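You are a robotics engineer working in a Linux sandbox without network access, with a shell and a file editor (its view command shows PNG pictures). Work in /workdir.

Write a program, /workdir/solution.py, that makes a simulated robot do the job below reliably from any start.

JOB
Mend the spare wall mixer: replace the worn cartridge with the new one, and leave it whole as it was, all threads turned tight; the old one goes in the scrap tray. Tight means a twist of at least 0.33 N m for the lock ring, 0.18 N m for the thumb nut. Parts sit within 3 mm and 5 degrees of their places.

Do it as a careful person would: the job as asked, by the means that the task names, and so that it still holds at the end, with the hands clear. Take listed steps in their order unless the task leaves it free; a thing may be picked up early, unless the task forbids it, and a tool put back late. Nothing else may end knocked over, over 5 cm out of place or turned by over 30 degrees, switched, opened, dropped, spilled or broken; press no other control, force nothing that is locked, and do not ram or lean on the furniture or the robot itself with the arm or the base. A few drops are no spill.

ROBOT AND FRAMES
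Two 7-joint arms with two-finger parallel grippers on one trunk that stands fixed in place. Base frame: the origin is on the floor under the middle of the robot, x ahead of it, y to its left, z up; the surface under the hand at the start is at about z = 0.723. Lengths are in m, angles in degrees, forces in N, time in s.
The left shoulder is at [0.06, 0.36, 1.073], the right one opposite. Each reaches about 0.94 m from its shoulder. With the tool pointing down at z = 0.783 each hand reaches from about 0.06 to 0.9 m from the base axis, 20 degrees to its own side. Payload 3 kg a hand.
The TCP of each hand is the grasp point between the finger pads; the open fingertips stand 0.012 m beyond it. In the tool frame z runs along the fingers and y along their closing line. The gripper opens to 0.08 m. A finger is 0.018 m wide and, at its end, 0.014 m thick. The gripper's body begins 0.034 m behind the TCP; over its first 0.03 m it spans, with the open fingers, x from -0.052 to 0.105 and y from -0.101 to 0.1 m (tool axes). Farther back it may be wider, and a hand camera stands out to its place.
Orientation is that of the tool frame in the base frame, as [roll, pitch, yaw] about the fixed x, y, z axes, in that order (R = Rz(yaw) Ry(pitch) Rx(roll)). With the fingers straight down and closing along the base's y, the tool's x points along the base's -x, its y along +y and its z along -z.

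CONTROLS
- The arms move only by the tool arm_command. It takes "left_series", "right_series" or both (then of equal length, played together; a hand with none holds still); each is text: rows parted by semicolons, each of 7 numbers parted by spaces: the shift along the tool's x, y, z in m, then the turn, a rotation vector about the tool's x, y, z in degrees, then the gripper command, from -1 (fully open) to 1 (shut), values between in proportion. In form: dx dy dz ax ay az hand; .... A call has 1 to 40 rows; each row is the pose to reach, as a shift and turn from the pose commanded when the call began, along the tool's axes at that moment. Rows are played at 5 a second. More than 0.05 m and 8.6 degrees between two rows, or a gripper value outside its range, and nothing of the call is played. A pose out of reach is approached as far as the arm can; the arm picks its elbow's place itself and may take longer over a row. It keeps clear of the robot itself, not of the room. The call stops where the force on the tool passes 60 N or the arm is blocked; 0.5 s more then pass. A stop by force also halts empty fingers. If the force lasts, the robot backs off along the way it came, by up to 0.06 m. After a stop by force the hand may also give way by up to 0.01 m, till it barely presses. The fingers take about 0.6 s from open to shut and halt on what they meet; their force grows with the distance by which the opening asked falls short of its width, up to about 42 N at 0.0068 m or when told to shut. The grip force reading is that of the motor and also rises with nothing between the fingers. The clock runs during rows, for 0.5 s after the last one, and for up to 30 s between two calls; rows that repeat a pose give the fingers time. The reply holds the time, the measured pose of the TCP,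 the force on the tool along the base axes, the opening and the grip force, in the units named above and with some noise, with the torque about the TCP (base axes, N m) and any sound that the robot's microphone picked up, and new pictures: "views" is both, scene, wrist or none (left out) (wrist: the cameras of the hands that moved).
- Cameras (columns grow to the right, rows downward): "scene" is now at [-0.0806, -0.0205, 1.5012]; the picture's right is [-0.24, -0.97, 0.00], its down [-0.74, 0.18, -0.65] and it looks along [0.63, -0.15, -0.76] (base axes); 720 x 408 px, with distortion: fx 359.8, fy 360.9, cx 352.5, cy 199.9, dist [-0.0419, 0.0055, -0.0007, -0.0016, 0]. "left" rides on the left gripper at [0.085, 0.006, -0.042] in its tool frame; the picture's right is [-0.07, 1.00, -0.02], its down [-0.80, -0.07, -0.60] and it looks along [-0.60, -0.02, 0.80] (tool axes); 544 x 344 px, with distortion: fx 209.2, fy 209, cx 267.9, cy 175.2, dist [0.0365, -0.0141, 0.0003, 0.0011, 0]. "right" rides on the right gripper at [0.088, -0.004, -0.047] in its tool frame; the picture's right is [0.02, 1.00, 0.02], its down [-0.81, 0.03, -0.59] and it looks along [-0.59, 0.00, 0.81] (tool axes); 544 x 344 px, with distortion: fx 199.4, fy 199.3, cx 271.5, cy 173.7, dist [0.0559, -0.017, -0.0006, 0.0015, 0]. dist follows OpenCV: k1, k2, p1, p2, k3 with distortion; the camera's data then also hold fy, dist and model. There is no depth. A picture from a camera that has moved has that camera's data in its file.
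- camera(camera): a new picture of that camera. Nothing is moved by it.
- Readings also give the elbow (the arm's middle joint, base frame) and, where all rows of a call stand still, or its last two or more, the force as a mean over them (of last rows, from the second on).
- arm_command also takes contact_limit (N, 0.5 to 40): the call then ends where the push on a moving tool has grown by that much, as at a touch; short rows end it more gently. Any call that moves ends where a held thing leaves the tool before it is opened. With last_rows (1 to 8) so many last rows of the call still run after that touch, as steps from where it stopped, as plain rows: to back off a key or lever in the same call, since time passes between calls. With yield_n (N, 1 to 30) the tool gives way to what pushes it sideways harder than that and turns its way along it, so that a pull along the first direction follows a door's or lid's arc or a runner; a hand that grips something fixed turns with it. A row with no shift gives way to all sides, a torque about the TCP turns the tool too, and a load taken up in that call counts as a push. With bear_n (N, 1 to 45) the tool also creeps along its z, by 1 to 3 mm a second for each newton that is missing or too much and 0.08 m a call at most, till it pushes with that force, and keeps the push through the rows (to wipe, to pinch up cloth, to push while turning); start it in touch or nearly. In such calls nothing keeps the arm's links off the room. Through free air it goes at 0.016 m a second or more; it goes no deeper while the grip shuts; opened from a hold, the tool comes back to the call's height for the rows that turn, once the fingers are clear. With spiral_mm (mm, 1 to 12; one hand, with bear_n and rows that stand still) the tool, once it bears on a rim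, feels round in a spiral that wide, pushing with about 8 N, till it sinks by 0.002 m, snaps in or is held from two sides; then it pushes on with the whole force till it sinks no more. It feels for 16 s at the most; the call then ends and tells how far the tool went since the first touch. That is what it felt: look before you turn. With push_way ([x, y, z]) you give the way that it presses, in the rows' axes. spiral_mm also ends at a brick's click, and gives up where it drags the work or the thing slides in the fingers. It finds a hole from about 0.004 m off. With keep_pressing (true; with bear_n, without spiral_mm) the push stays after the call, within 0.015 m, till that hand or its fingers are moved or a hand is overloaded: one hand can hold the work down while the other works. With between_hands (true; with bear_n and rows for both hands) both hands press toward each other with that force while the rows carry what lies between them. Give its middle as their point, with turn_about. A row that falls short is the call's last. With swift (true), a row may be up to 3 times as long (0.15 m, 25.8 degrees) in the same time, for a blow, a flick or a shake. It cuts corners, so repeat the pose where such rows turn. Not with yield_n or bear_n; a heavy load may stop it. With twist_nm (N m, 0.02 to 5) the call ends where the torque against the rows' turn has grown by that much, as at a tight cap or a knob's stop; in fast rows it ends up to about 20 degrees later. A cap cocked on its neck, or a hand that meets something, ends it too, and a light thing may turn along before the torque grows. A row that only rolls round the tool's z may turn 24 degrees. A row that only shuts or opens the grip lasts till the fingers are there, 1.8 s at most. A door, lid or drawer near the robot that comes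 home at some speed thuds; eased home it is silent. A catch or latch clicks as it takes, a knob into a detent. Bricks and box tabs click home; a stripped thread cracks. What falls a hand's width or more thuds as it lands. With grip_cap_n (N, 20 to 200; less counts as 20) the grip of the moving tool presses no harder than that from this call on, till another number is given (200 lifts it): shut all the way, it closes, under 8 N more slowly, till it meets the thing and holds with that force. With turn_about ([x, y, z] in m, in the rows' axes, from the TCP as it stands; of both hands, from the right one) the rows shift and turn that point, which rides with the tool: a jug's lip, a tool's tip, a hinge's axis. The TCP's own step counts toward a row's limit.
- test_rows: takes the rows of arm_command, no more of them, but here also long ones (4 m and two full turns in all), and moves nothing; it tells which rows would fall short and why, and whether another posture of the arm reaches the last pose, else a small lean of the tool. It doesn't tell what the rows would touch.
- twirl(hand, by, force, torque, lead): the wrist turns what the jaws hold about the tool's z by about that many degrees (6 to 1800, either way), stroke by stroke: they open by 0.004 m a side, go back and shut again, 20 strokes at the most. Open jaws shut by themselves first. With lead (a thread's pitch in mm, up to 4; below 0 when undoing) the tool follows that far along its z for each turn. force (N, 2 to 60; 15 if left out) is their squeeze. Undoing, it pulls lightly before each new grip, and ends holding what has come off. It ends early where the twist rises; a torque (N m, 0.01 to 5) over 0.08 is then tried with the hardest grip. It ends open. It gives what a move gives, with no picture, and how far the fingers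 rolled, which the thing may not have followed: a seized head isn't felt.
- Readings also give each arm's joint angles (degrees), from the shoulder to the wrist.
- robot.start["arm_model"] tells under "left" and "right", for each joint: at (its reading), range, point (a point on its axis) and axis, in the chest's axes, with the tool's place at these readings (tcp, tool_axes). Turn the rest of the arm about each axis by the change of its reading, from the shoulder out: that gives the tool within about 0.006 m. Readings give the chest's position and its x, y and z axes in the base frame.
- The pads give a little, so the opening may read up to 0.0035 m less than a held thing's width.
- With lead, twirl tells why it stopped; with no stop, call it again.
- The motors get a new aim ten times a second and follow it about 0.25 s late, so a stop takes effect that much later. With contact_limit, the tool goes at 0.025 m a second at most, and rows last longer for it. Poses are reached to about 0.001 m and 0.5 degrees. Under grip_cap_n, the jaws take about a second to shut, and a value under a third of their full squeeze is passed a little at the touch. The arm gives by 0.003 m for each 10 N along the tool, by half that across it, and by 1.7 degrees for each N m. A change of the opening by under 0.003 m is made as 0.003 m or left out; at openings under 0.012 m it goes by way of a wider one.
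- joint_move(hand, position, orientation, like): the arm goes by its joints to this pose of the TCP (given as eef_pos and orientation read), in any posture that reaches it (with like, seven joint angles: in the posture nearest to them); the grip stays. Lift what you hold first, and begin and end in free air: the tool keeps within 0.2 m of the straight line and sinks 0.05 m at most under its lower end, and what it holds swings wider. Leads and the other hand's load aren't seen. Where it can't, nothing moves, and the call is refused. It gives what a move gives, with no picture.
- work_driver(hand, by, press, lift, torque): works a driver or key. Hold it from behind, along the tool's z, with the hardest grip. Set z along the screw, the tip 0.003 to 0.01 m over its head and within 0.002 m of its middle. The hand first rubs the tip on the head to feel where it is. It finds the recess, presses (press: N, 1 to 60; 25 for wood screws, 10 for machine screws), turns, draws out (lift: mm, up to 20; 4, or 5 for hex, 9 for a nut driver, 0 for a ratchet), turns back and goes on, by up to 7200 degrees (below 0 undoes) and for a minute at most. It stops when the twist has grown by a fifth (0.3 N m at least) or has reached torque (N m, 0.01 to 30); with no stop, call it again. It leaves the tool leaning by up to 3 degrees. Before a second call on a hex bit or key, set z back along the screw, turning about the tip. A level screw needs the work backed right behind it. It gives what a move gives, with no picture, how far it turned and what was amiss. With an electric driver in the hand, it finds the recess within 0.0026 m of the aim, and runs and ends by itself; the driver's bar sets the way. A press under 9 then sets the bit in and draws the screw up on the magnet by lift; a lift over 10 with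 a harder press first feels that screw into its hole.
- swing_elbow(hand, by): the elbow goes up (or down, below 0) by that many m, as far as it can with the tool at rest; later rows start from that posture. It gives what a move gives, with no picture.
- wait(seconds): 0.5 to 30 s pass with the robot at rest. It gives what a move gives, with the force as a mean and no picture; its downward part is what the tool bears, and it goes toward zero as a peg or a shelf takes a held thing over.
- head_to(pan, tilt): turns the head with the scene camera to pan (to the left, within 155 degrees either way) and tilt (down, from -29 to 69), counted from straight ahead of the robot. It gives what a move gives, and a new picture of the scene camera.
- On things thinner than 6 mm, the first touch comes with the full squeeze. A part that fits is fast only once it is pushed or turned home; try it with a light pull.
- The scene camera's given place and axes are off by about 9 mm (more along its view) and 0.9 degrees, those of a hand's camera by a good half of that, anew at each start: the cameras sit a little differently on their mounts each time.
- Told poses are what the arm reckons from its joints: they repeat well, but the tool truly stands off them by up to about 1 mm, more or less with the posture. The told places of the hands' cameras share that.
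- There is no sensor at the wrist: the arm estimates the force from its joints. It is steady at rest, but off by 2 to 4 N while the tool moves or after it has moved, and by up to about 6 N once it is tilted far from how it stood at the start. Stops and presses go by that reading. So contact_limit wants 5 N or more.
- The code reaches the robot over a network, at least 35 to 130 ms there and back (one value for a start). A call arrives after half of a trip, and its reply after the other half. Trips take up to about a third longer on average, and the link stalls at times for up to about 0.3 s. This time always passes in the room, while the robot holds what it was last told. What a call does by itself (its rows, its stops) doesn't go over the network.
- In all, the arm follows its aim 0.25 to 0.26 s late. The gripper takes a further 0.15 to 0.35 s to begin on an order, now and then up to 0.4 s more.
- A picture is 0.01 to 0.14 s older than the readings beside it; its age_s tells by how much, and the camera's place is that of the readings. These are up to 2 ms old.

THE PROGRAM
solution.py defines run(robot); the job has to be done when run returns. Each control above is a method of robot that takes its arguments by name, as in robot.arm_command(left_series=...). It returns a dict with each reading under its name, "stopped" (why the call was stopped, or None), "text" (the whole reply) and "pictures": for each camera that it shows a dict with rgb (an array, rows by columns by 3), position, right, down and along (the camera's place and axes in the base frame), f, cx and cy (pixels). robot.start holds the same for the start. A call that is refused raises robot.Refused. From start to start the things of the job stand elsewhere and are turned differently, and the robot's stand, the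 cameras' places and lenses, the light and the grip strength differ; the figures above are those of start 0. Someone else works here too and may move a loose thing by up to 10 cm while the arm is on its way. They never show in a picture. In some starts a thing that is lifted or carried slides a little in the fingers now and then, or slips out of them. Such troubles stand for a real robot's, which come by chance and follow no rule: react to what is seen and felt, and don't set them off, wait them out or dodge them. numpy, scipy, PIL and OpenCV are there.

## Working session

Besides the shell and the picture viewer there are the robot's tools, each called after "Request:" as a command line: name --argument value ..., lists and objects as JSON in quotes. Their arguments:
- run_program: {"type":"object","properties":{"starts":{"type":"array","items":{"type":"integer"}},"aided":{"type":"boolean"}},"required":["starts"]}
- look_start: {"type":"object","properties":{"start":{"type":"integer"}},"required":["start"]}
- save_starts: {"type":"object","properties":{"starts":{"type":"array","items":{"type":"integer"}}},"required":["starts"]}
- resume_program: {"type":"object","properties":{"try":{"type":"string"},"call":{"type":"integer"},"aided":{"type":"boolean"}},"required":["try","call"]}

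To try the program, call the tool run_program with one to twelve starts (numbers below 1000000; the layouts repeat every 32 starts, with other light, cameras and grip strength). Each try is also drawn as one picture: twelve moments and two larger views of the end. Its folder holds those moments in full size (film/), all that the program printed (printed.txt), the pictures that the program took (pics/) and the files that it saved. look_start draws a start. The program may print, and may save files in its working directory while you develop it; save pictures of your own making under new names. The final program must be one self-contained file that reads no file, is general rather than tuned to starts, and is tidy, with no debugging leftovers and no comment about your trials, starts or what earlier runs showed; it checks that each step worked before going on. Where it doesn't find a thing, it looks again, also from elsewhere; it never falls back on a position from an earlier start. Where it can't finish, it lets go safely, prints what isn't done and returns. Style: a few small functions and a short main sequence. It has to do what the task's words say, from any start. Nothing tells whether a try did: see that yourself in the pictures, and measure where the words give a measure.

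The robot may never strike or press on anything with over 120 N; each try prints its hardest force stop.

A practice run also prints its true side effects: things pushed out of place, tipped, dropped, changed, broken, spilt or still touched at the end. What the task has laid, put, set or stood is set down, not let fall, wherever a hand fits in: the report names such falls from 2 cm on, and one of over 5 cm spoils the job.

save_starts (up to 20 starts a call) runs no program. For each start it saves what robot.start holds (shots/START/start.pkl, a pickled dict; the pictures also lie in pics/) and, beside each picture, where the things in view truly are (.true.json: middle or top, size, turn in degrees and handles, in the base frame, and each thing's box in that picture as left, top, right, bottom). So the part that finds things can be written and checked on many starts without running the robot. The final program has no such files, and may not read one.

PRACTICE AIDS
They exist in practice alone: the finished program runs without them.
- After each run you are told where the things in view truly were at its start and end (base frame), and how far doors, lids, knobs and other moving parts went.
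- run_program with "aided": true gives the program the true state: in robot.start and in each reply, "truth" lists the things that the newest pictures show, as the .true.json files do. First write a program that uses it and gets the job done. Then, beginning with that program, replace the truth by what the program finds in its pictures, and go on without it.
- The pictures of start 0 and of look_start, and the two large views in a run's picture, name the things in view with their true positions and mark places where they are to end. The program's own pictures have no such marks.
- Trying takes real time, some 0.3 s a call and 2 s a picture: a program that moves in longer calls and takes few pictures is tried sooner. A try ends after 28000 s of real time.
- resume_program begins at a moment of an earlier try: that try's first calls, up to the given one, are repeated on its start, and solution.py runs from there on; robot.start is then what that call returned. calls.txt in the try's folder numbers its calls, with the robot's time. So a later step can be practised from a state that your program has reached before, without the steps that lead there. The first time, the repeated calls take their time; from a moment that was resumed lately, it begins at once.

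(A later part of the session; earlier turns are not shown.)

```bash
cd /workdir && cat src/e_bench.py src/f_find.py
```

```text
# ---------------------------------------------------------------- the work place

TRAY_RIM = [((x, x), (-60, 60), (28, 28)) for x in (-49, 49)] + [((-49, 49), (y, y), (28, 28)) for y in (-60, 60)]
TRAY_FLOOR, CLEARANCE = 4 * MM, 15 * MM
FRONT = [-0.11, 0, 0]


class Bench:
    """What is known of the work place, and the arms' ways through it."""

    def __init__(self, robot):
        self.robot = robot
        self.arms = [Arm(robot, "left"), Arm(robot, "right")]
        self.mixer = self.tray = self.held = self.grip = None  # grip: the held part's pose in the hand
        self.unit, self.parts = MM, []

    def seat(self, part):
        return raised(self.mixer, part.seat)

    @property
    def palm_on_stud(self):
        """The height of the TCP at which the palm meets the cartridge's stud."""
        return self.mixer[2, 3] + STUD_TOP * self.unit - PALM

    def on_mixer(self, part):
        return part.pose is not None and apart(part.pose, self.mixer) < 15 * MM

    def over_tray(self, points):
        return self.tray is not None and (abs(placed(inv(self.tray), points)[..., :2]) < [0.049, 0.06]).all(-1)

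    def floor(self, points):
        """These points, let down on the table, the board or the tray's floor."""
        local = placed(inv(self.mixer), points)[..., :2] / self.unit
        low, high = np.transpose(BOARD)
        over_board = ((low[:2] < local) & (local < high[:2])).all(-1)
        height = over_board * high[2] * self.unit + self.over_tray(points) * TRAY_FLOOR
        return np.stack([points[..., 0], points[..., 1], self.mixer[2, 3] + height], -1)

    def obstacles(self, leave_out):
        points = [placed(self.mixer, block(*box) * self.unit / MM) for box in [BOARD, *CASTINGS]]
        points += [placed(self.tray, block(*box)) for box in TRAY_RIM if self.tray is not None]
        points += [placed(self.seat(part) if part.pose is None else part.pose, part.shape.points)
                   for part in self.parts if part not in leave_out]
        return np.concatenate(points)

    def headroom(self, leave_out=()):
        """A function that tells how far points stay above all that stands on the table."""
        def cells(points):
            return tuple(np.clip((points[:, :2] + [0, 0.9]) / (3 * MM), 0, 599).astype(int).T)

        heights, solid = np.full((600, 600), self.mixer[2, 3]), self.obstacles(leave_out)
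        np.maximum.at(heights, cells(solid), solid[:, 2])
        heights = ndimage.maximum_filter(heights, 5)
        return lambda points: points[:, 2] - heights[cells(points)]

    def safe_heights(self, way, bulk):
        """For each pose of the way, how low the hand may be with these points on it."""
        room = self.headroom([self.held])
        return np.array([hand[2, 3] - room(placed(hand, bulk)).min() + CLEARANCE for hand in pose(*way.T)])

    def travel(self, goal):
        """Takes the empty hand to the goal, high enough to pass over everything, and feels its way down."""
        arm = self.arm
        level = self.safe_heights(arm.way_to(goal), arm.bulk(arm.opening)).max()
        if apart(arm.hand, goal) > 0.05:
            level = max(level, self.mixer[2, 3] + 0.11)
        if arm.hand[2, 3] < level - MM:
            arm.move(raised(arm.hand, level - arm.hand[2, 3]), 15 * MM)
        if goal[2, 3] < level - MM:
            arm.move(raised(goal, level - goal[2, 3]))
            if arm.press(level - goal[2, 3], 12, 5 * MM):
                raise Trouble("the hand met something on its way down")
        arm.move(goal)

    def carry(self, goal):
        """Takes the held part to the goal. It comes to the mixer and leaves it by the front, clear of the pipes."""
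        if (apart(self.arm.hand @ self.grip, self.mixer) < 0.02) != (apart(goal, self.mixer) < 0.02):
            self.skim(pose(*placed(self.mixer, FRONT) - goal[:3, 3]) @ goal)
        self.skim(goal)

    def skim(self, goal):
        """Takes the held part straight to the goal, slowly and low over the table, so that it cannot fall far."""
        arm, points = self.arm, self.held.shape.points / MM
        load = placed(self.grip, block(*zip(points.min(0), points.max(0))))
        way = arm.way_to(goal @ inv(self.grip))
        heights = self.safe_heights(way, np.vstack([arm.bulk(arm.opening), load]))
        way = np.vstack([way[0], way])
        way[1:, 2] = ndimage.maximum_filter1d(np.maximum(heights, way[:, 2].min()), 5)
        arm.follow(way, 11 * MM)

    def change_to(self, arm):
        if arm is not self.arm:
            self.travel(self.arm.home)
            self.arm = arm
        if arm.mount is None:
            known = self.mixer, self.unit
            survey_mixer(self)
            self.mixer, self.unit = known

    def reach_for(self, point, short):
        """Goes on with the first arm if it gets this near the point, or else with the nearer one."""
        self.change_to(min(self.arms, key=lambda arm: max(norm((point - arm.shoulder)[:2]), ARM_LENGTH + short)))

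    def behind(self, points):
        """How far points lie behind the end of the spout, where the leaflet may stand."""
        return placed(inv(self.mixer), points)[..., 0] - SPOUT_END * self.unit

    def drawn_in(self, hand):
        """The pose moved toward the robot until the hand is clear of the leaflet and within reach."""
        hand = pose(*-max(0, self.behind(hand[:3, 3]) + 0.115) * self.mixer[:3, 0]) @ hand
        inward = (self.arm.shoulder - hand[:3, 3]) * [0.01, 0.01, 0]
        while self.arm.stretch(hand) > ARM_LENGTH:
            hand = pose(*inward) @ hand
        while self.arm.stretch(hand) < ARM_FOLDED:
            hand = pose(x=0.01) @ hand
        return hand

    def look_from(self, hand):
        hand = self.drawn_in(hand)
        room = self.headroom()(placed(hand, self.arm.bulk(self.arm.opening))).min()
        self.travel(raised(hand, max(0, CLEARANCE - room)))
        return self.arm.look()

    def look_around(self, point):
        """Three close pictures of this point, by an arm that gets near it."""
        self.reach_for(point, 0.03)
        above = self.drawn_in(raised(pose(*point), 0.04))
        turn = np.interp(apart(above, pose(*point)), [0.04, 0.2], [90, 40])
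        turn *= np.sign(self.arm.wrist_turn(self.arm.hand) - 45 * self.arm.side)
        return [self.look_from(above @ pose(yaw=self.arm.heading(above) + way * turn)) for way in (1, -1, 0)]

    def look_about(self, first):
        """Wide pictures, one by one: of this point, then of all the table."""
        points = placed(self.mixer, [(x, y, 0) for x in (0, -0.2) for y in (-0.5, -0.25, 0, 0.25)])
        for point in [first, *sorted(points, key=lambda point: norm(point - first))]:
            self.reach_for(point, 0.15)
            above = pose(*point[:2], self.mixer[2, 3] + 0.22, bearing(self.mixer[:, 0]))
            yield self.look_from(above @ pose(x=-0.04, pitch=15))


# ---------------------------------------------------------------- finding things

MOUNT, PLACE, EVERYTHING = slice(0, 6), slice(6, 9), slice(0, 11)  # the unknowns of fit_mixer
ROUGH_TABLE = 0.723
GOOD_MATCH = 0.25


def spot_board(views):
    """The mixer's rough pose from the border of its wooden board, or None."""
    step = 5 * MM
    grid = level_grid([0.6, 0, ROUGH_TABLE + 15 * MM], 0.7, step)
    seen = np.array([view.sample(COLOURS["wood"](view), grid) for view in views])
    wood = np.nansum(seen, 0) / np.maximum(np.isfinite(seen).sum(0), 1)
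    best, found = 0.3, None
    for yaw in range(-60, 61, 3):
        local = abs(placed(pose(yaw=-yaw), level_grid(0, 0.18, step)))
        outside = np.maximum(local[..., 0] - 0.06, local[..., 1] - 0.136)
        inner, outer = (-0.025 < outside) & (outside < 0), (0.005 < outside) & (outside < 0.03)
        score = cv2.filter2D(wood, -1, inner / inner.sum() - outer / outer.sum(), borderType=cv2.BORDER_CONSTANT)
        if score.max() > best:
            best, found = score.max(), pose(*grid.reshape(-1, 3)[score.argmax(), :2], ROUGH_TABLE, yaw)
    return found


def find_mark(view, point, red, reach):
    """The pixel of a small round spot near this point that is redder, or else bluer, than its ground."""
    grid = level_grid(point, reach + 8 * MM, 0.5 * MM)
    patch = view.sample(view.red if red else -view.warmth, grid)
    if np.isnan(patch).any():
        return None
    disc = cv2.getStructuringElement(cv2.MORPH_ELLIPSE, (25, 25))
    spots = cv2.morphologyEx(cv2.GaussianBlur(patch, (0, 0), 1).astype(np.float32), cv2.MORPH_TOPHAT, disc)
    peak = (cv2.GaussianBlur(spots, (0, 0), 3) * (norm(grid - point, axis=2) < reach)).argmax()
    labels = ndimage.label(spots > 0.4 * spots.flat[peak])[0]
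    blob = labels == labels.flat[peak]
    if spots.flat[peak] < 0.2 or blob.sum() < 30:
        return None
    narrow, wide = 4 * np.sqrt(np.linalg.eigvalsh(np.cov(grid[blob][:, :2].T)))
    if wide > min(12 * MM, 1.5 * narrow):
        return None
    return view.pixels(np.average(grid[blob], 0, np.minimum(spots[blob] / spots.flat[peak] - 0.4, 0.3)))


def fit_mixer(bench, views, unknowns):
    """Fits the camera's mount and the mixer's place, turn and size to the marks. Tells whether they agree."""
    mount = np.zeros(6) if bench.arm.mount is None else bench.arm.mount
    values = np.r_[mount, numbers(bench.mixer)[:4], bench.unit / MM]

    def marks(trial):
        values[unknowns] = trial
        for view in views:
            view.remount(values[MOUNT])
        return placed(pose(*values[6:10]), MARKS * values[10] * MM)

    def misses(trial):
        points = marks(trial)
        return np.concatenate([view.pixels(points[k]) - pixel for view, k, pixel in seen] + [20 * values[MOUNT]])

    for reach, loss in [(16 * MM, "soft_l1"), (5 * MM, "cauchy"), (4 * MM, "cauchy")][unknowns == PLACE:]:
        seen = [(view, k, pixel) for k, point in enumerate(marks(values[unknowns])) for view in views
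                if (pixel := find_mark(view, point, k == 0, reach)) is not None]
        fit = least_squares(misses, values[unknowns].copy(), loss=loss, f_scale=0.5, x_scale="jac")
        agreeing = (norm(misses(fit.x)[:-6].reshape(-1, 2), axis=1) < 1).sum()
    if agreeing < 2 * len(views) + 1:
        return False
    bench.arm.mount, bench.mixer, bench.unit = values[MOUNT], pose(*values[6:10]), values[10] * MM
    return True


def survey_mixer(bench):
    """Shifted views give the mixer's size, turned and leaning ones the camera's mount."""
    middle = raised(bench.mixer, 0.05)
    heading = bench.arm.heading(middle) - bearing(middle[:, 0])
    turns = [pose(pitch=-40), pose(roll=-35), pose(roll=35),
             *pose(yaw=heading + np.array([90, 70, 0, -70, -90]), pitch=[0, -30, 0, -30, 0])]
    stands = [pose(z=0.25), pose(y=0.09, z=0.17), pose(y=-0.09, z=0.17), pose(x=-0.15, z=0.1),
              *(turn @ pose(z=0.15) for turn in turns)]
    if not fit_mixer(bench, [bench.look_from(middle @ stand) for stand in stands], EVERYTHING):
        raise Trouble("the marks on the mixer do not show")


def find_mixer(bench):
    """Finds the mixer, first in the opening pictures and else by turning the head."""
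    def pictures():
        yield bench.robot.start["pictures"]
        for arm in bench.arms:
            arm.move(arm.home)
        for pan, tilt in itertools.product((0, 25, -25), (48, 60)):
            yield bench.robot.head_to(pan=pan, tilt=tilt)["pictures"]

    for shown in pictures():
        bench.mixer = spot_board([View(picture) for picture in shown.values()])
        if bench.mixer is not None:
            bench.arms.sort(key=lambda arm: norm(bench.mixer[:3, 3] - arm.shoulder))
            bench.arm, idle = bench.arms
            idle.move(idle.home)
            try:
                return survey_mixer(bench)
            except Trouble as trouble:
                print(f"Looking again: {trouble}.")
    raise Trouble("the mixer is nowhere to be seen")


def spot_tray(bench, view):
    """The pose of the red tray if the picture shows all of it, or None."""
    grid = level_grid([*view.eye[:2], bench.mixer[2, 3] + 26 * MM], 0.4, 2 * MM)
    red = view.sample(COLOURS["red"](view), grid)
    labels = ndimage.label(ndimage.binary_opening(red > 0.5))[0]
    if not labels.any():
        return None
    blob = labels == np.bincount(labels[labels > 0]).argmax()
    centre, sides, yaw = cv2.minAreaRect(grid[blob][:, :2].astype(np.float32))
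    if min(sides) < 0.075 or max(sides) > 0.17 or np.isnan(red[ndimage.binary_dilation(blob)]).sum() > 20:
        return None
    yaw += 90 * (sides[0] > sides[1])
    return pose(*centre, bench.mixer[2, 3], wrapped(2 * yaw) / 2)


def find_tray(bench):
    first = placed(bench.mixer, [0, -0.15, 0]) if bench.tray is None else bench.tray[:3, 3]
    for view in bench.look_about(first):
        if (tray := spot_tray(bench, view)) is not None:
            bench.tray = tray
            return
    raise Trouble("the scrap tray is nowhere to be seen")


def colour_share(views, part, poses):
    """For each pose, how much of the part's body shows in its colour."""
    points = part.shape.core @ poses[:, :3, :3].transpose(0, 2, 1) + poses[:, None, :3, 3]
    seen = np.hstack([view.sample(COLOURS[part.colour](view), points) for view in views])
    return np.nansum(seen, 1) / (np.isfinite(seen).sum(1) + 1)


def likely_poses(views, part, spots, rests):
    """Of these resting poses on these spots, the two that match the pictures best, with their scores."""
    spots = spots[colour_share(views, part, pose(*spots.T) @ rests[0]) > 0.35]
    if not len(spots):
        return
    batches = np.array_split(pose(*spots.T), len(spots) * len(rests) // 2000 + 1)
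    scores = np.concatenate([outline_score(views, part.shape, (some[:, None] @ rests).reshape(-1, 4, 4), 2)
                             for some in batches]).reshape(len(spots), -1)
    for _ in range(2):
        spot, rest = np.unravel_index(scores.argmax(), scores.shape)
        if scores[spot, rest] > 0.7 * GOOD_MATCH:
            yield pose(*spots[spot]) @ rests[rest], scores[spot, rest]
        scores[norm(spots - spots[spot], axis=1) < 20 * MM] = 0


def turned_to_key(views, part, found, unit):
    """The pose of the new cartridge, turned to where its key shows as a pale spot."""
    poses = found @ pose(yaw=np.arange(0, 360, 3))
    scores = outline_score(views, part.shape, poses, 1)
    keys = (poses @ [-14.3 * unit, 0, 18.5 * unit, 1])[:, :3]
    for view in views:
        hidden = part.shape.hides(placed(inv(found), keys + 0.03 * (view.eye - keys)), placed(inv(found), view.eye))
        scores += ~hidden * (view.sample(view.pale_spots(), keys, 0.01) - 0.01)
    return fit_outline(views, part.shape, poses[scores.argmax()], [MM, MM, 0, 3, 0, 0])[0]


def matches(bench, views, part, centre, faces):
    """The fitted poses, with scores, of the part near the centre: on the mixer, and on so many of its faces."""
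    if apart(pose(*centre), bench.mixer) < 40 * MM:
        spots = raised(bench.seat(part), np.arange(0, entry(bench, part), MM))[:, :3, 3]
        for guess, _ in likely_poses(views, part, spots, pose(yaw=bearing(bench.mixer[:, 0])) @ part.rests[0]):
            yield fit_outline(views, part.shape, guess, [MM, MM, MM, 3 * part.keyed, 1, 1])
    spots = bench.floor(level_grid(centre, 20 * MM, 2.5 * MM).reshape(-1, 3))
    for rests in part.rests[:faces]:
        for guess, _ in likely_poses(views, part, spots, rests):
            yield fit_outline(views, part.shape, guess, [MM, MM, 0.6 * MM, 4 * (len(rests) > 1), 0, 0])


def measure(bench, part, guess, fallen=False):
    """Looks closely for the part near the guessed pose. Tells whether it is there."""
    centre = np.r_[placed(guess, part.shape.middle)[:2], placed(guess, part.shape.points)[:, 2].max()]
    views = bench.look_around(centre)
    found, score = max(matches(bench, views, part, centre, None if fallen else 1),
                       key=lambda match: match[1], default=(guess, 0))
    if fallen:
        leaning, better = fit_outline(views, part.shape, found, [2 * MM, 2 * MM, 2 * MM, 5, 8, 8 * (found[2, 2] > 0.5)])
        if better > 1.25 * score:
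            found, score = leaning, better / 1.25
    doubt = (1.3 if part.colour == "chrome" else 1) if fallen else 0.8
    if score < doubt * GOOD_MATCH or colour_share(views, part, found[None])[0] < 0.55:
        return False
    part.pose = found
    if part.colour == "blue" and part.upright and norm((found - bench.seat(part))[:3, 3]) > 4 * MM:
        part.pose = turned_to_key(views, part, found, bench.unit)
    return True


def sightings(bench, view, part):
    """The three likeliest poses of the part on the table, from one wide picture."""
    spots = bench.floor(level_grid(view.eye + 0.25 * view.axes[2], 0.26, 4 * MM).reshape(-1, 3))
    vacant = (bench.headroom(bench.parts)(spots) > -20 * MM) & (bench.behind(spots) < 0)
    spots = spots[vacant & (view.sample(view.busy, spots) > 0)]
    guesses = [guess for rests in part.rests for guess in likely_poses([view], part, spots, rests)]
    return [guess for guess, _ in sorted(guesses, key=lambda guess: -guess[1])[:3]]


def locate(bench, part):
    """Finds the part: where it was left, or else anywhere on the table."""
    if part.pose is not None:
        if measure(bench, part, part.pose, not part.upright):
            return
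        part.trace, part.pose = part.middle, None
    elif apart(pose(*part.trace), bench.mixer) < 0.06 and measure(bench, part, bench.seat(part)):
        return
    for view in bench.look_about(part.trace):
        if any(measure(bench, part, guess, True) for guess in sightings(bench, view, part)):
            return
    raise Trouble(f"the {part.name} is nowhere to be seen")
```

```bash
cd /workdir && cat src/g_handle.py src/h_steps.py
```

```text
# ---------------------------------------------------------------- handling parts

PLAY = 20 * MM  # how much wider than a part the jaws open
PUSH_FIT = 49  # N to push the cartridge home or pull it out


def workable(bench, arm, hand, width, room):
    """Whether the arm gets to this pose, touching nothing and keeping off the leaflet behind the work."""
    if not arm.reaches(hand):
        return False
    bulk = placed(hand, arm.bulk(min(width + PLAY, WIDE)))
    return room(bulk).min() > 2 * MM and bench.behind(bulk).max() < max(0, bench.behind(hand[:3, 3]) + 0.072)


def upright_grips(bench, part, fitting):
    """Hand poses around a standing part, each with the part's width and a drawback."""
    for rank, (height, width, turn) in enumerate(part.holds[:1] if fitting else part.holds):
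        if bench.on_mixer(part):
            height = max(height, bench.palm_on_stud - part.pose[2, 3])
        for yaw in range(0, 1 if fitting and part.keyed else 360, turn):
            for lean in [0] if fitting else range(-40, 41, 10):
                yield part.pose @ pose(z=height + abs(lean) * 0.1 * MM, yaw=yaw, pitch=lean), width, 60 * rank


def fallen_grips(part):
    """Hand poses across the waist of a part that lies on another face, each with its width and a drawback."""
    waist = placed(part.pose, [0, 0, 0.47 * part.shape.points[:, 2].max()])
    waist[2] = max(waist[2], placed(part.pose, part.shape.points)[:, 2].min() + TIPS + 7 * MM)
    on_end = abs(part.pose[2, 0]) < 0.7
    for turn in range(0, 360, 30 if on_end and not part.keyed else 180):
        level = pose(*waist, bearing(part.pose[:, 0 if on_end else 2]) + turn)
        width = np.ptp(placed(inv(level) @ part.pose, part.shape.hulls[0].points)[:, 1])
        for hand in level @ pose(pitch=np.arange(-30, 51, 5)):
            if placed(inv(hand) @ part.pose, part.shape.points)[:, 2].max() < PALM - MM:
                yield hand, width, 0


def choose_grip(bench, part, goals, fitting=False):
    """The easiest (arm, hand pose, width) to take the part with and hold it at one of the goals, or None."""
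    room = bench.headroom([other for other in bench.parts if other is part or bench.on_mixer(other)])
    if part.upright:  # the jaws will set it straight
        axis = bench.mixer[:2, 3] if bench.on_mixer(part) else part.middle[:2]
        part.pose = pose(*axis, part.pose[2, 3], bearing((part.pose if part.keyed else bench.mixer)[:, 0]))
    grips = [(awkwardness(bench, hand) + drawback + 150 * bench.arms.index(arm), arm, hand, width)
             for hand, width, drawback in (upright_grips(bench, part, fitting) if part.upright else fallen_grips(part))
             for arm in (bench.arms[:1] if fitting else bench.arms)]
    for _, arm, hand, width in sorted(grips, key=lambda grip: grip[0]):
        ends = goals @ inv(part.pose) @ hand
        if workable(bench, arm, hand, width, room) and any(workable(bench, arm, end, width, room) for end in ends):
            return arm, hand, width
    return None


def awkwardness(bench, hand):
    return 4 * tilt_of(hand) + abs(bearing((inv(bench.mixer) @ hand)[:, 0]))


def easiest_goal(bench, goals):
    """The pose among these that the held part is put in most easily, or None."""
    arm, room = bench.arm, bench.headroom([part for part in bench.parts if part is bench.held or bench.on_mixer(part)])
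    goals = [goal for goal in goals if workable(bench, arm, raised(goal @ inv(bench.grip), 5 * MM), arm.opening, room)]
    return min(goals, key=lambda goal: awkwardness(bench, goal @ inv(bench.grip)), default=None)


def turned_round(frame, keyed=False):
    return frame @ pose(yaw=np.arange(0, 360, 360 if keyed else 15))


def free_places(bench, part, arms, wanted=0.07):
    """Some places on the table before the mixer that these arms reach: near ones with the wanted room first."""
    solid = cKDTree(np.vstack([bench.obstacles([part]), placed(bench.mixer, FRONT)])[:, :2])
    places = []
    for x, y in itertools.product(np.arange(-0.24, 0.01, 0.02), np.arange(-0.3, 0.31, 0.02)):
        place = bench.mixer @ pose(x, y)
        room = solid.query(placed(place, part.shape.points)[:, :2])[0].min()
        if room > 0.04 and all(0.33 < norm(place[:2, 3] - arm.shoulder[:2]) < 0.72 for arm in arms):
            places.append((-min(room, wanted), np.hypot(x, y - 0.05), place))
    return [place for *_, place in sorted(places, key=lambda entry: entry[:2])[:40:10]]


def entry(bench, part):
    """How far above its seat the part meets the mixer."""
    return (COLLAR_TOP if len(part.holds) > 1 else STUD_TOP) * bench.unit - part.seat


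def grasp(bench, part, arm, hand, width):
    bench.change_to(arm)
    above = raised(hand, placed(part.pose, part.shape.points)[:, 2].max() + TIPS + 20 * MM - hand[2, 3])
    bench.travel(above)
    arm.settle(above, MM)
    if not bench.on_mixer(part):
        if fit_outline([arm.look()], part.shape, part.pose, [MM, MM, 0, 0, 0, 0])[1] < 0.8 * GOOD_MATCH:
            raise Trouble(f"the {part.name} has moved")
    arm.jaws(width + PLAY)
    arm.press(arm.hand[2, 3] - hand[2, 3], 10, 4 * MM)
    short = arm.hand[2, 3] - hand[2, 3]
    if short > 5 * MM:
        raise Trouble(f"the fingers met something beside the {part.name}")
    arm.settle(raised(hand, max(0, short)), 0.3 * MM)
    arm.jaws(0)
    if abs(arm.opening - width) > 4 * MM:
        raise Trouble(f"the jaws did not close on the {part.name}")


def unscrew(arm, part):
    """Turns the gripped part until a light pull lifts it."""
    start = arm.hand
    for turn in (360, 720, 360, 360, 360, 360):
        if not arm.press(-6 * MM, 10):
            return
        arm.move(start)
        arm.twirl(by=-turn, torque=0.9)
        arm.settle(start, 0.5 * MM)
        arm.jaws(0)
    raise Trouble(f"the {part.name} does not come off its thread")


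def pick_up(bench, part, arm, hand, width):
    grasp(bench, part, arm, hand, width)
    hand, seated = arm.hand, bench.on_mixer(part)
    if seated and part.thread:
        unscrew(arm, part)
        part.pose[2, 3] = max(part.pose[2, 3], bench.seat(part)[2, 3] + part.proud)
    bench.held, bench.grip = part, inv(hand) @ part.pose
    if seated and part.proud and not part.thread:
        arm.push(-PUSH_FIT)
    if seated and (rise := entry(bench, part) + 5 * MM - height_over_seat(bench)) > 0:
        arm.press(-rise, 25, 4 * MM)
        if height_over_seat(bench) < entry(bench, part):
            raise Trouble(f"the {part.name} did not come away")


def height_over_seat(bench):
    return (bench.arm.hand @ bench.grip - bench.seat(bench.held))[2, 3]


def let_go(bench):
    """Opens the jaws where they are and draws the hand up, making sure that nothing comes along."""
    arm, part = bench.arm, bench.held
    if part:
        bench.held, part.pose = None, arm.hand @ bench.grip
        if not arm.holding or tilt_of(part.pose) > 5:
            part.trace, part.pose = part.middle, None
    start, gap = arm.hand, arm.opening + PLAY / 2
    for _ in range(3):
        arm.jaws(gap)
        arm.press(arm.hand[2, 3] - start[2, 3] + 2 * MM, 6)  # strips off a light part that clings to a pad
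        arm.jaws(gap + PLAY / 2)
        arm.move(raised(arm.hand, 70 * MM), 15 * MM)
        arm.jaws(0)
        if arm.opening < 3 * MM:
            break
    arm.jaws(WIDE)


def set_down(bench, goal):
    arm, into_tray = bench.arm, bench.over_tray(goal[:3, 3])
    bench.carry(raised(goal, 40 * MM if into_tray else CLEARANCE))
    bottom = (goal @ inv(bench.grip))[2, 3]
    arm.press(arm.hand[2, 3] - bottom + arm.sag + 5 * MM, 6)
    if arm.hand[2, 3] - bottom > CLEARANCE or apart(arm.hand @ bench.grip, goal) > CLEARANCE:
        raise Trouble(f"the {bench.held.name} does not get to its place")
    let_go(bench)


def shift(bench, part, goals):
    """Moves the part into one of these poses. Tells whether there was a way to."""
    if plan := choose_grip(bench, part, goals):
        pick_up(bench, part, *plan)
        if (goal := easiest_goal(bench, goals)) is None:
            raise Trouble(f"the {part.name} cannot be put down in this grip")
        set_down(bench, goal)
    return bool(plan)


def as_it_lies(part):
    return pose() if part.upright else part.shape.resting(part.pose)


def sweeps(bench, part):
    """Lines of hand poses along which the shut fingertips push the part toward open table, the best first."""
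    solid, points = cKDTree(bench.obstacles([part])[:, :2]), placed(part.pose, part.shape.hulls[0].points)
    ways = pose(*part.middle[:2], points[:, 2].min(), bearing(bench.mixer[:, 0]) + np.arange(0, 360, 30))
    openness = [solid.query(placed(way, [0.06, 0, 0])[:2])[0] - 0.01 * way[0, 0] for way in ways]
    heights = np.arange(8 * MM, np.ptp(points[:, 2]) - 2 * MM, 2 * MM)
    for way in ways[np.argsort(openness)[:-7:-1]]:
        stations = placed(inv(way), points)[:, 0].min() + np.linspace(-20, 30, 4) * MM
        for lean, height, yaw in itertools.product((0, -15, 15, -30, 30, 45), heights, (180, 0, 90, 270)):
            yield way @ pose(x=stations, z=height, yaw=yaw, pitch=lean) @ pose(z=TIPS)


def rake_out(bench, part):
    """Pushes a part that the jaws cannot get round away from what it lies against."""
    room = bench.headroom([part])
    for hands, arm in itertools.product(sweeps(bench, part), bench.arms):
        if not bench.on_mixer(part) and all(workable(bench, arm, hand, -PLAY, room) for hand in hands):
            bench.change_to(arm)
            bench.travel(raised(hands[0], 0.05))
            arm.jaws(0)
            bench.travel(hands[0])
            arm.play(hands, contact_limit=10)
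            arm.move(raised(arm.hand, 0.06))
            arm.jaws(WIDE)
            part.trace, part.pose = hands[-1][:3, 3], None
            return
    raise Trouble(f"there is no way to take the {part.name} and put it down")


def park(bench, part, arms):
    """Moves the part to a free place on the table, if possible with its key or blade toward the robot."""
    for keyed, place in itertools.product((part.keyed and part.upright, False), free_places(bench, part, arms)):
        if shift(bench, part, turned_round(place, keyed) @ as_it_lies(part)):
            return
    rake_out(bench, part)


def tip_over(bench, part):
    """Turns a fallen part on to its next face, or else moves it to where there is room for that."""
    level = pose(yaw=bearing(part.pose[:, 0]) + 90 if part.name == "lever" else bearing(part.pose[:, 1]) - 90)
    tips = [(55, 0.04), (55, 0.05)] if part.name == "lever" else [(angle, 0) for angle in (80, 75, 70, 65)]
    places = free_places(bench, part, bench.arms[:1], 0.13)[:2]
    for (angle, height), place in itertools.product([*tips, (0, 0)], places):
        tipped = min(level @ pose(pitch=[angle, -angle]) @ inv(level) @ part.pose, key=tilt_of)
        if shift(bench, part, turned_round(raised(place, height)) @ part.shape.resting(tipped)):
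            return
    park(bench, part, bench.arms)


def free_hand(bench):
    """After a mishap: a part that is still held and not on the mixer goes on the table."""
    arm, part = bench.arm, bench.held
    if part and arm.holding:
        bench.grip = raised(bench.grip, -arm.sag)
        part.pose = arm.hand @ bench.grip
        if not bench.on_mixer(part) or height_over_seat(bench) > entry(bench, part) - 5 * MM:
            goals = [goal for place in free_places(bench, part, [arm]) for goal in turned_round(place)]
            if (goal := easiest_goal(bench, goals @ as_it_lies(part))) is None:
                raise Trouble(f"there is no room to put the {part.name} down")
            return set_down(bench, goal)
    let_go(bench)


# ---------------------------------------------------------------- the job

def take_off(bench, part):
    locate(bench, part)
    if bench.on_mixer(part):
        park(bench, part, bench.arms[:1])


def scrap(bench, part):
    for _ in range(4):
        find_tray(bench)
        locate(bench, part)
        if bench.over_tray(part.middle):
            return
        if not shift(bench, part, turned_round(raised(bench.tray, TRAY_FLOOR)) @ as_it_lies(part)):
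            park(bench, part, bench.arms)
    raise Trouble(f"the {part.name} is not in the scrap tray")


def fetch(bench, part):
    """Takes the part in a grip for fitting, by way of the table if there is no such grip yet."""
    for _ in range(10):
        locate(bench, part)
        if not part.upright:
            tip_over(bench, part)
        elif plan := choose_grip(bench, part, turned_round(bench.seat(part), part.keyed), fitting=True):
            return pick_up(bench, part, *plan)
        else:
            park(bench, part, bench.arms)
    raise Trouble(f"no grip on the {part.name} serves")


def line_up(bench, part):
    """Brings the held part over the mixer, and looks where the two are by now. Gives the hand's pose at the seat."""
    arm, over = bench.arm, entry(bench, part) + CLEARANCE
    turn = pose() if part.keyed else pose(yaw=bearing(bench.grip[:, 0]))
    bench.carry(raised(bench.seat(part) @ turn, over))
    view, believed = arm.look(), arm.hand @ bench.grip
    fit_mixer(bench, [view], PLACE)
    found, score = fit_outline([view], part.shape, believed, [MM, MM, 3 * MM, 2 * part.keyed, 2, 0])
    if score > GOOD_MATCH:
        slide = numbers(inv(believed) @ found)
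        bench.grip = bench.grip @ pose(z=slide[2], yaw=slide[3] * (part.name == "lever"))
    return bench.seat(part) @ turn @ inv(bench.grip)


def insert(bench, part):
    """Lowers the held part on its seat, or on the start of its thread or push fit."""
    arm = bench.arm
    arm.settle(raised(line_up(bench, part), entry(bench, part) + 7 * MM), 0.2 * MM)
    for _ in range(4):
        arm.press(height_over_seat(bench) + 5 * MM, 7)
        if height_over_seat(bench) < part.proud + 5 * MM:
            return
        arm.play([arm.hand] * 3, bear_n=8, spiral_mm=3)
    raise Trouble(f"the {part.name} does not go down")


def tighten(bench, part):
    """Screws the part down in short bouts, so that the fingers stay deep and the palm clear of the stud."""
    arm, (pitch, torque) = bench.arm, part.thread
    arm.jaws(arm.opening + PLAY / 2)
    bench.held, part.pose = None, bench.seat(part)
    deepest = part.pose[2, 3] + part.holds[0][0]
    arm.press(arm.hand[2, 3] - deepest, 6)
    if deepest < bench.palm_on_stud:
        arm.push(5)
    start = pose(*bench.mixer[:2, 3], arm.hand[2, 3] + 2.1 * MM, bearing(arm.hand[:, 0]))
    for bout in range(14):
        arm.settle(start, 0.4 * MM)
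        if stopped := arm.twirl(by=240, lead=pitch, torque=torque):
            if bout < 2:
                break
            if "rose to the torque" in stopped:
                return
            start = raised(start, -0.5 * MM)
    raise Trouble(f"the {part.name} does not run down its thread and turn tight")


def check_seat(bench, part):
    if not measure(bench, part, bench.seat(part)):
        raise Trouble(f"the {part.name} is not on the mixer")
    offset = inv(bench.seat(part)) @ part.pose
    if norm(offset[:2, 3]) > 3 * MM or not -5 * MM < offset[2, 3] < 3 * MM or tilt_of(offset) > 7:
        raise Trouble(f"the {part.name} does not sit right")


def fit(bench, part):
    fetch(bench, part)
    insert(bench, part)
    if part.thread:
        tighten(bench, part)
    elif part.proud:
        bench.arm.push(PUSH_FIT)
    let_go(bench)
    check_seat(bench, part)


def persist(step, bench, *things, tries=6):
    """Does a step, and after a mishap frees the hand and begins it anew."""
    for attempt in range(1, tries + 1):
        try:
            if attempt > 1:
                free_hand(bench)
            return step(bench, *things)
        except (Trouble, bench.robot.Refused) as trouble:
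            if attempt == tries:
                raise Trouble(trouble) from trouble
            print(f"Setback: {trouble}.")


def take_stock(bench):
    find_mixer(bench)
    *fitted, new = bench.parts = make_parts(bench.unit)
    for part in fitted:
        part.pose = bench.seat(part)
    new.trace = placed(bench.mixer, [0, -0.1, 0])
    persist(find_tray, bench, tries=2)
    persist(locate, bench, new, tries=2)


def mend(bench):
    nut, lever, sleeve, ring, worn, new = bench.parts
    for part in nut, lever, sleeve, ring:
        persist(take_off, bench, part)
    persist(scrap, bench, worn)
    for part in new, ring, sleeve, lever, nut:
        persist(fit, bench, part)
    persist(scrap, bench, worn)
    check_seat(bench, lever)
    if abs(bearing((inv(bench.mixer) @ lever.pose)[:, 0])) > 4.3:
        raise Trouble("the lever stands askew")


def withdraw(bench):
    if bench.mixer is not None:
        bench.travel(bench.arm.home)


def give_up(bench, trouble):
    print(f"The mixer is not mended: {trouble}.")
    with suppress(Trouble):
        persist(free_hand, bench, tries=2)
    for part in bench.parts:
        worn = part.name == "worn cartridge"
        if part.pose is None or not (bench.over_tray(part.middle) if worn else bench.on_mixer(part)):
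            print(f"The {part.name} is not in its place.")


def run(robot):
    bench = Bench(robot)
    try:
        take_stock(bench)
        persist(mend, bench, tries=2)
        print("The mixer is mended, and the worn cartridge is in the scrap tray.")
    except (Trouble, robot.Refused) as trouble:
        give_up(bench, trouble)
    with suppress(Trouble):
        persist(withdraw, bench, tries=2)
```

```bash
cd /workdir && cat src/z_dev.py src/x2.py dev/off.py dev/mkx.py dev/drops dev/ev dev/lg dev/ed.py; ls runs | tail -30
```

```text
# ======== DEV ONLY ========
import pickle, time, traceback, warnings
warnings.simplefilter('ignore')
np.set_printoptions(precision=1, suppress=True, linewidth=220)
LOG, IMS, TRUE, STATE = [], [], {}, {'n': 0, 't': 0, 'bench': None, 'depth': 0}
NAMES = {'lever': 'mixer lever'}
def log(*a):
    LOG.append('%4d %6.1f ' % (STATE['n'], STATE['t']) + ' ' * STATE['depth'] + ' '.join(str(x) for x in a))
def rel(T):
    b = STATE['bench']; v = numbers(inv(b.mixer) @ T); v[:3] *= 1000
    return v
class Spy:
    def __init__(s, robot):
        s.robot, s.start, s.calls = robot, robot.start, []
        s.note(robot.start)
    def note(s, r):
        for t in r.get('truth') or []:
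            o, b = TRUE.get(t['name']), STATE['bench']
            held = bool(b and b.held and b.held.name in t['name'])
            if o and 'centre' in t and not held and not o['held'] and norm(np.subtract(o['centre'], t['centre'])) > 0.014:
                log('** MOVED', t['name'], 'since', o['n'], o['centre'], o['yaw'], '->', t['centre'], t['yaw'], t['tilt'], 'hand', b.arm.hand[:3, 3] * 1000)
            inhand = None
            if held and 'centre' in t and b.arm.name + '_eef_pos' in r:
                H = pose(*r[b.arm.name + '_eef_pos'], *r[b.arm.name + '_orientation'][::-1]) @ TOOL
                inhand = np.r_[placed(inv(H), t['centre']) * 1000, wrapped(t['yaw'] - bearing(H[:, 0])), t['tilt']]
                if o and o.get('inhand') is not None and b.arm.gap == 0:
                    d = inhand - o['inhand']; d[3] = wrapped(d[3])
                    if norm(d[:3]) > 1.8 or abs(d[3:]).max() > 2.5: log('** SLID', t['name'], d, 'open %.1f' % (1000 * r[b.arm.name + '_opening']))
            TRUE[t['name']] = dict(t, n=STATE['n'], held=held, inhand=inhand)
    def __getattr__(s, name):
        def f(**kw):
            if STATE['n'] > STATE.get('cap', 1000) and name != 'head_to': raise RuntimeError('too many calls')
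            r = getattr(s.robot, name)(**kw)
            STATE['n'] += 1; STATE['t'] = r.get('time', STATE['t']); s.note(r)
            b = STATE['bench']
            s.calls.append((STATE['n'], name, kw, {k: v for k, v in r.items() if k != 'pictures'}, b and dict(mixer=b.mixer, unit=b.unit, mount=b.arm.mount, hand=b.arm.hand, opening=b.arm.opening, held=b.held and b.held.name, grip=b.grip, tray=b.tray, poses={p.name: p.pose for p in b.parts})))
            for p in (r.get('pictures') or {}).values(): p['n'] = STATE['n']
            opts = {k: v for k, v in kw.items() if 'series' not in k and k != 'camera'}
            if name not in ('camera', 'head_to', 'test_rows') and (r.get('stopped') or opts):
                h = kw.get('hand') or ('left' if 'left_series' in kw else 'right')
                z = (r[h + '_eef_pos'][2] - b.mixer[2, 3]) * 1000 if b.mixer is not None else 0
                log('.', name, opts, 'z %.1f open %.1f' % (z, 1000 * r[h + '_opening']), 'F', r[h + '_wrist_force'], r.get('fingers rolled', ''), (r.get('stopped') or '').replace('the force on the tool changed by as much as was asked; the commanded pose now lies on the row\'s line, as far along as the tool got', 'TOUCH')[:260])
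            if 'heard' in r['text']: log('** ', [l for l in r['text'].split('\n') if 'heard' in l])
            return r
        return f
def draw(v, sh, T, size=260, text=''):
    eye = placed(inv(T), v.eye); m = sh.outline(eye) & ~sh.hides(sh.points, eye)
    uv = v.pixels(placed(T, sh.points[m])); d = v.pixels(placed(T, sh.points[m] + sh.spans[m] * .15)) - uv
    h, w = v.rgb.shape[:2]; q = np.clip(uv, 0, [w, h]); c = (q.max(0) + q.min(0)) / 2
    z = min(6, size / ((q.max(0) - q.min(0)).max() + 24))
    A = np.array([[-z, 0, size / 2 + z * c[0]], [0, -z, size / 2 + z * c[1]]])
    rgb = v.rgb.copy(); rgb[~v.free] *= [1, .8, .8]
    im = cv2.warpAffine(rgb, A, (size, size), flags=cv2.INTER_CUBIC).clip(0, 255); im = (255 * (im / 255) ** .65).astype(np.uint8)
    for a, b in zip((uv - d) @ A[:, :2].T + A[:, 2], (uv + d) @ A[:, :2].T + A[:, 2]):
        if abs(a).max() < 5000: cv2.line(im, tuple((a * 16).astype(int).tolist()), tuple((b * 16).astype(int).tolist()), (0, 255, 0), 1, cv2.LINE_AA, 4)
    cv2.putText(im, text, (3, 13), 0, .45, (255, 255, 0), 1)
    return im
def true_of(part):
    t = TRUE.get(NAMES.get(part.name, part.name)); b = STATE['bench']
    if not t: return ''
    c = placed(inv(b.mixer), [*t['centre'][:2], t['foot_top_z'][0]]) * 1000
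    return 'TRUE@%d %s yaw %.0f tilt %s' % (t['n'], c, wrapped(t['yaw'] + 90 - bearing(b.mixer[:, 0])), t['tilt'])
def wrap(name, after=None, before=None):
    f = globals()[name]
    def g(*a, **k):
        if before: log(name, before(*a, **k)); STATE['depth'] += 1
        t = time.process_time()
        try: r = f(*a, **k)
        except Trouble as e:
            log('!!', name, e); raise
        finally:
            if before: STATE['depth'] -= 1
        if after: log(name, '->', after(r, *a, **k), '(%.0fs)' % (time.process_time() - t) if time.process_time() - t > 3 else '')
        return r
    globals()[name] = g
def _fit(r, views, shape, guess, spread, *a, **k):
    part = [p for p in STATE['bench'].parts if p.shape is shape][0]
    try: IMS.append(draw(views[-1], shape, r[0], text='%d %s %.2f' % (views[-1].picture.get('n', 0), part.name, r[1])))
    except Exception: pass
    return '%s x%d %.2f at %s tilt %.0f %s' % (part.name, len(views), r[1], rel(r[0]), tilt_of(r[0]), true_of(part))
wrap('fit_outline', _fit)
wrap('fit_mixer', lambda r, b, v, u: '%s %s s %.3f mount %s' % (r, np.round(numbers(b.mixer)[:4] * [1000, 1000, 1000, 1], 2).tolist(), b.unit * 1000, None if b.arm.mount is None else b.arm.mount * 1000))
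wrap('spot_tray', lambda r, b, v: '%s true %s' % (None if r is None else numbers(r)[:4] * [1000, 1000, 1000, 1], [TRUE.get('scrap tray', {}).get(k) for k in ('centre', 'yaw')]))
wrap('choose_grip', lambda r, *a, **k: r and '%s %s w %.1f' % (r[0].name, rel(r[1]), r[2] * 1000))
wrap("measure", lambda r, b, p, *a: r and 'MEASURED %s %s tilt %.0f %s' % (p.name, rel(p.pose), tilt_of(p.pose), true_of(p)))
wrap('grasp', lambda r, b, *a: 'opening %.1f' % (b.arm.opening * 1000))
for _n in ('take_off', 'scrap', 'fit', 'park', 'insert', 'locate', 'tip_over'): wrap(_n, before=lambda b, p, *a, **k: p.name)
wrap('set_down', before=lambda b, g: rel(g))
_push = Arm.push
def _lpush(self, force):
    n = len(self.robot.calls); _push(self, force)
    log('push', ' | '.join('%.1f %.0f,%.0f,%.0f' % (1000 * (c[3][self.name + '_eef_pos'][2] - STATE['bench'].mixer[2, 3]), *c[3][self.name + '_wrist_force']) for c in self.robot.calls[n:]))
Arm.push = _lpush
_init = Bench.__init__
def _binit(self, robot):
    _init(self, robot); STATE['bench'] = self
Bench.__init__ = _binit
_run = run
def run(robot):
    spy = Spy(robot); spy.Refused = robot.Refused; t = time.process_time()
    try: _run(spy)
    except Exception: log(traceback.format_exc()); print(traceback.format_exc()[-100:])
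    try:
        spy.head_to(pan=5, tilt=52)
        for p in STATE['bench'].parts: log('END', p.name, 'seat %.1f' % (p.seat * 1000), true_of(p))
    except Exception: log(traceback.format_exc())
    print('calls', STATE['n'], 'time', STATE['t'], 'cpu %.0f' % (time.process_time() - t))
    open('log.txt', 'w').write('\n'.join(LOG) + '\n')
    pickle.dump(spy.calls, open('calls.pkl', 'wb'))
    for k in range(0, len(IMS), 35):
        ims = IMS[k:k + 35]; ims += [np.zeros_like(ims[0])] * (-len(ims) % 7)
        cv2.imwrite('fits%d.jpg' % (k // 35), np.vstack([np.hstack(ims[j:j + 7]) for j in range(0, len(ims), 7)])[..., ::-1])

_follow = Arm.follow
RNG = np.random.default_rng()
def _dfollow(self, way, step):
    b = STATE['bench']
    if b.held and self.holding and apart(pose(*way[0]), pose(*way[-1])) > 0.03 and STATE.get('drop') != (b.held.name, STATE.get('step')) and RNG.random() < P_DROP:
        STATE['drop'] = b.held.name, STATE.get('step')
        d = norm(np.diff(way[:, :3], axis=0, prepend=way[:1, :3]), axis=1).cumsum()
        k = max(3, int(np.searchsorted(d, RNG.random() * d[-1])))
        _follow(self, way[:k], step)
        _follow(self, self.way_to(self.hand @ pose(pitch=RNG.normal() * 5, roll=RNG.normal() * 2)), step)
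        log('** DROP', b.held.name, rel(self.hand @ b.grip))
        self.jaws(self.opening + 0.008); self.robot.wait(seconds=1)
        raise Trouble('(forced)')
    _follow(self, way, step)
Arm.follow = _dfollow
_fit0 = fit
def fit(b, p):
    STATE['step'] = 1
    return _fit0(b, p)
_print = print
SEEN = set()
def print(*a):
    if a not in SEEN and 'forced' not in str(a) and 'not in its place' not in str(a): _print(*a)
    SEEN.add(a)
P_DROP = 0.25
STATE['cap'] = 1400
import glob,pickle,time,sys
from tools import load,montage,picmap
exec(''.join(open(f).read() for f in sorted(glob.glob('/workdir/src/[a-h]_*.py'))))
_src=open('/workdir/src/z_dev.py').read(); exec(_src[_src.index('def draw'):_src.index('def true_of')])
np.set_printoptions(precision=2,suppress=True,linewidth=200)
class FakeRobot:
    start=pickle.load(open('/workdir/shots/0/start.pkl','rb'))
class Run:
    def __init__(s,name):
        s.dir=glob.glob('/workdir/runs/'+name)[0]; s.name=s.dir.split('/')[-1]
        s.calls={c[0]:c for c in pickle.load(open(s.dir+'/calls.pkl','rb'))}; s.pics=picmap(s.dir)
    def view(s,n,mount='logged'):
        c=s.calls[n]; b=c[4]; cam=c[2].get('camera','scene')
        if cam=='scene': return View(load(s.pics[n]))
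        arm=Arm(FakeRobot,cam)
        v=View(dict(load(s.pics[n]),n=n),b['mount'] if isinstance(mount,str) else mount,[placed(b['hand'],f) for f in arm.fingers(b['opening'])]); v.hand=b['hand']
        return v
    def bench(s,n):
        c=s.calls[n]; b=c[4]; B=Bench(FakeRobot); B.mixer,B.unit,B.tray,B.grip=b['mixer'],b['unit'],b['tray'],b['grip']
        B.arm=B.arms[c[2].get('camera')=='right' or 'right_series' in c[2]]; B.arm.mount=b['mount']; B.arm.hand=b['hand']; B.arm.opening=b['opening']
        B.parts=make_parts(B.unit)
        for p in B.parts:
            p.pose=b['poses'].get(p.name)
            if p.name==b['held']: B.held=p
        B.arms.sort(key=lambda arm: norm(B.mixer[:3,3]-arm.shoulder))
        return B
    def truth(s,n=10**9):
        T={}
        for k,c in s.calls.items():
            if k<=n:
                for t in c[3].get('truth') or []: T[t['name'].replace('mixer ','')]=dict(t,n=k)
        return T
def runs(pat): return [Run(d.split('/')[-1]) for d in sorted(glob.glob('/workdir/runs/'+pat)) if glob.glob(d+'/calls.pkl')]
# mkx.py RUN N bodyfile -> src/x1.py : bench state as it was after call N
import pickle,sys,numpy as np
run,n=sys.argv[1],int(sys.argv[2])
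C={c[0]:c for c in pickle.load(open(f'/workdir/runs/{run}/calls.pkl','rb'))}
def armof(c): return c[2].get('hand') or c[2].get('camera') or ('left' if 'left_series' in c[2] else 'right' if 'right_series' in c[2] else None)
b=C[n+1][4]; mounts={}
for k in sorted(C):
    if armof(C[k]) and C[k][4]['mount'] is not None: mounts[armof(C[k])]=C[k][4]['mount'].tolist()
L=lambda a: None if a is None else a.tolist()
open('/workdir/src/x1.py','w').write(f'''
def make_bench(robot):
    A = lambda a: None if a is None else np.array(a)
    bench = Bench(robot); bench.mixer, bench.unit, bench.tray, bench.grip = A({L(b['mixer'])}), {float(b['unit'])}, A({L(b['tray'])}), A({L(b['grip'])})
    bench.arms.sort(key=lambda arm: norm(bench.mixer[:3, 3] - arm.shoulder))
    for arm in bench.arms:
        arm.mount = A({mounts}.get(arm.name)); arm.gap = arm.opening
        if arm.name == {armof(C[n+1])!r}: bench.arm = arm
    bench.parts = make_parts(bench.unit)
    for p in bench.parts:
        p.pose = A({ {k:L(v) for k,v in b['poses'].items()} }[p.name]); p.trace = placed(bench.mixer, [-0.1, 0, 0])
        if p.name == {b['held']!r}: bench.held, bench.arm.gap, bench.arm.holding = p, 0, bench.arm.opening
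    return bench
'''+open(sys.argv[3]).read())
#!/bin/bash
for d in /workdir/runs/$1*; do r=$(basename $d); echo "== $r"; W=${W:-140} /workdir/dev/lg $r | awk '/\*\* DROP|left the tool/{print; w=1; next} w&&/MEASURED|nowhere/{sub(/measure -> MEASURED/,""); print "     " $0; w=0}' | sed 's/^ *\([0-9]*\) [0-9.]* /\1 /'; done
#!/bin/bash
# ev RUNPREFIX : events
for d in /workdir/runs/$1*; do r=$(basename $d); echo "== $r"; W=${W:-150} /workdir/dev/lg $r | grep -E "${2:-\*\*|!! (take_off|scrap|fit) |Error}" ; done
#!/bin/bash
# lg RUN from to
awk -v a=${2:-0} -v b=${3:-99999} '($1+0>=a && $1+0<=b)' /workdir/runs/$1/log.txt | grep -v "measure -> True\| locate " | sed -e 's/  */ /g; s/\[ /[/g; s/fit_outline -> /FIT /; s/arm_command //; s/stopped in row [0-9]* ([a-z]* hand): //; s/.hand.: .[a-z]*., //; s/.contact_limit.: //; s/the commanded pose is now the measured one//' | cut -c1-${W:-200}
def sub(f,a,b,end=None):
    f='/workdir/src/'+f; s=open(f).read()
    if end is None:
        assert a in s,(f,a); s=s.replace(a,b)
    else:
        i=s.index(a); j=s.index(end,i+1) if end else len(s); s=s[:i]+b+s[j:]
    open(f,'w').write(s)
026_start14
026_start16
026_start17
026_start2
026_start20
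026_start21
026_start4
026_start5
026_start6
026_start9
027_start10
027_start12
027_start21
027_start25
027_start27
027_start28
027_start29
027_start31
027_start4
027_start5
027_start6
027_start9
028_start0
028_start1
028_start11
028_start13
028_start15
028_start3
028_start7
028_start8
```

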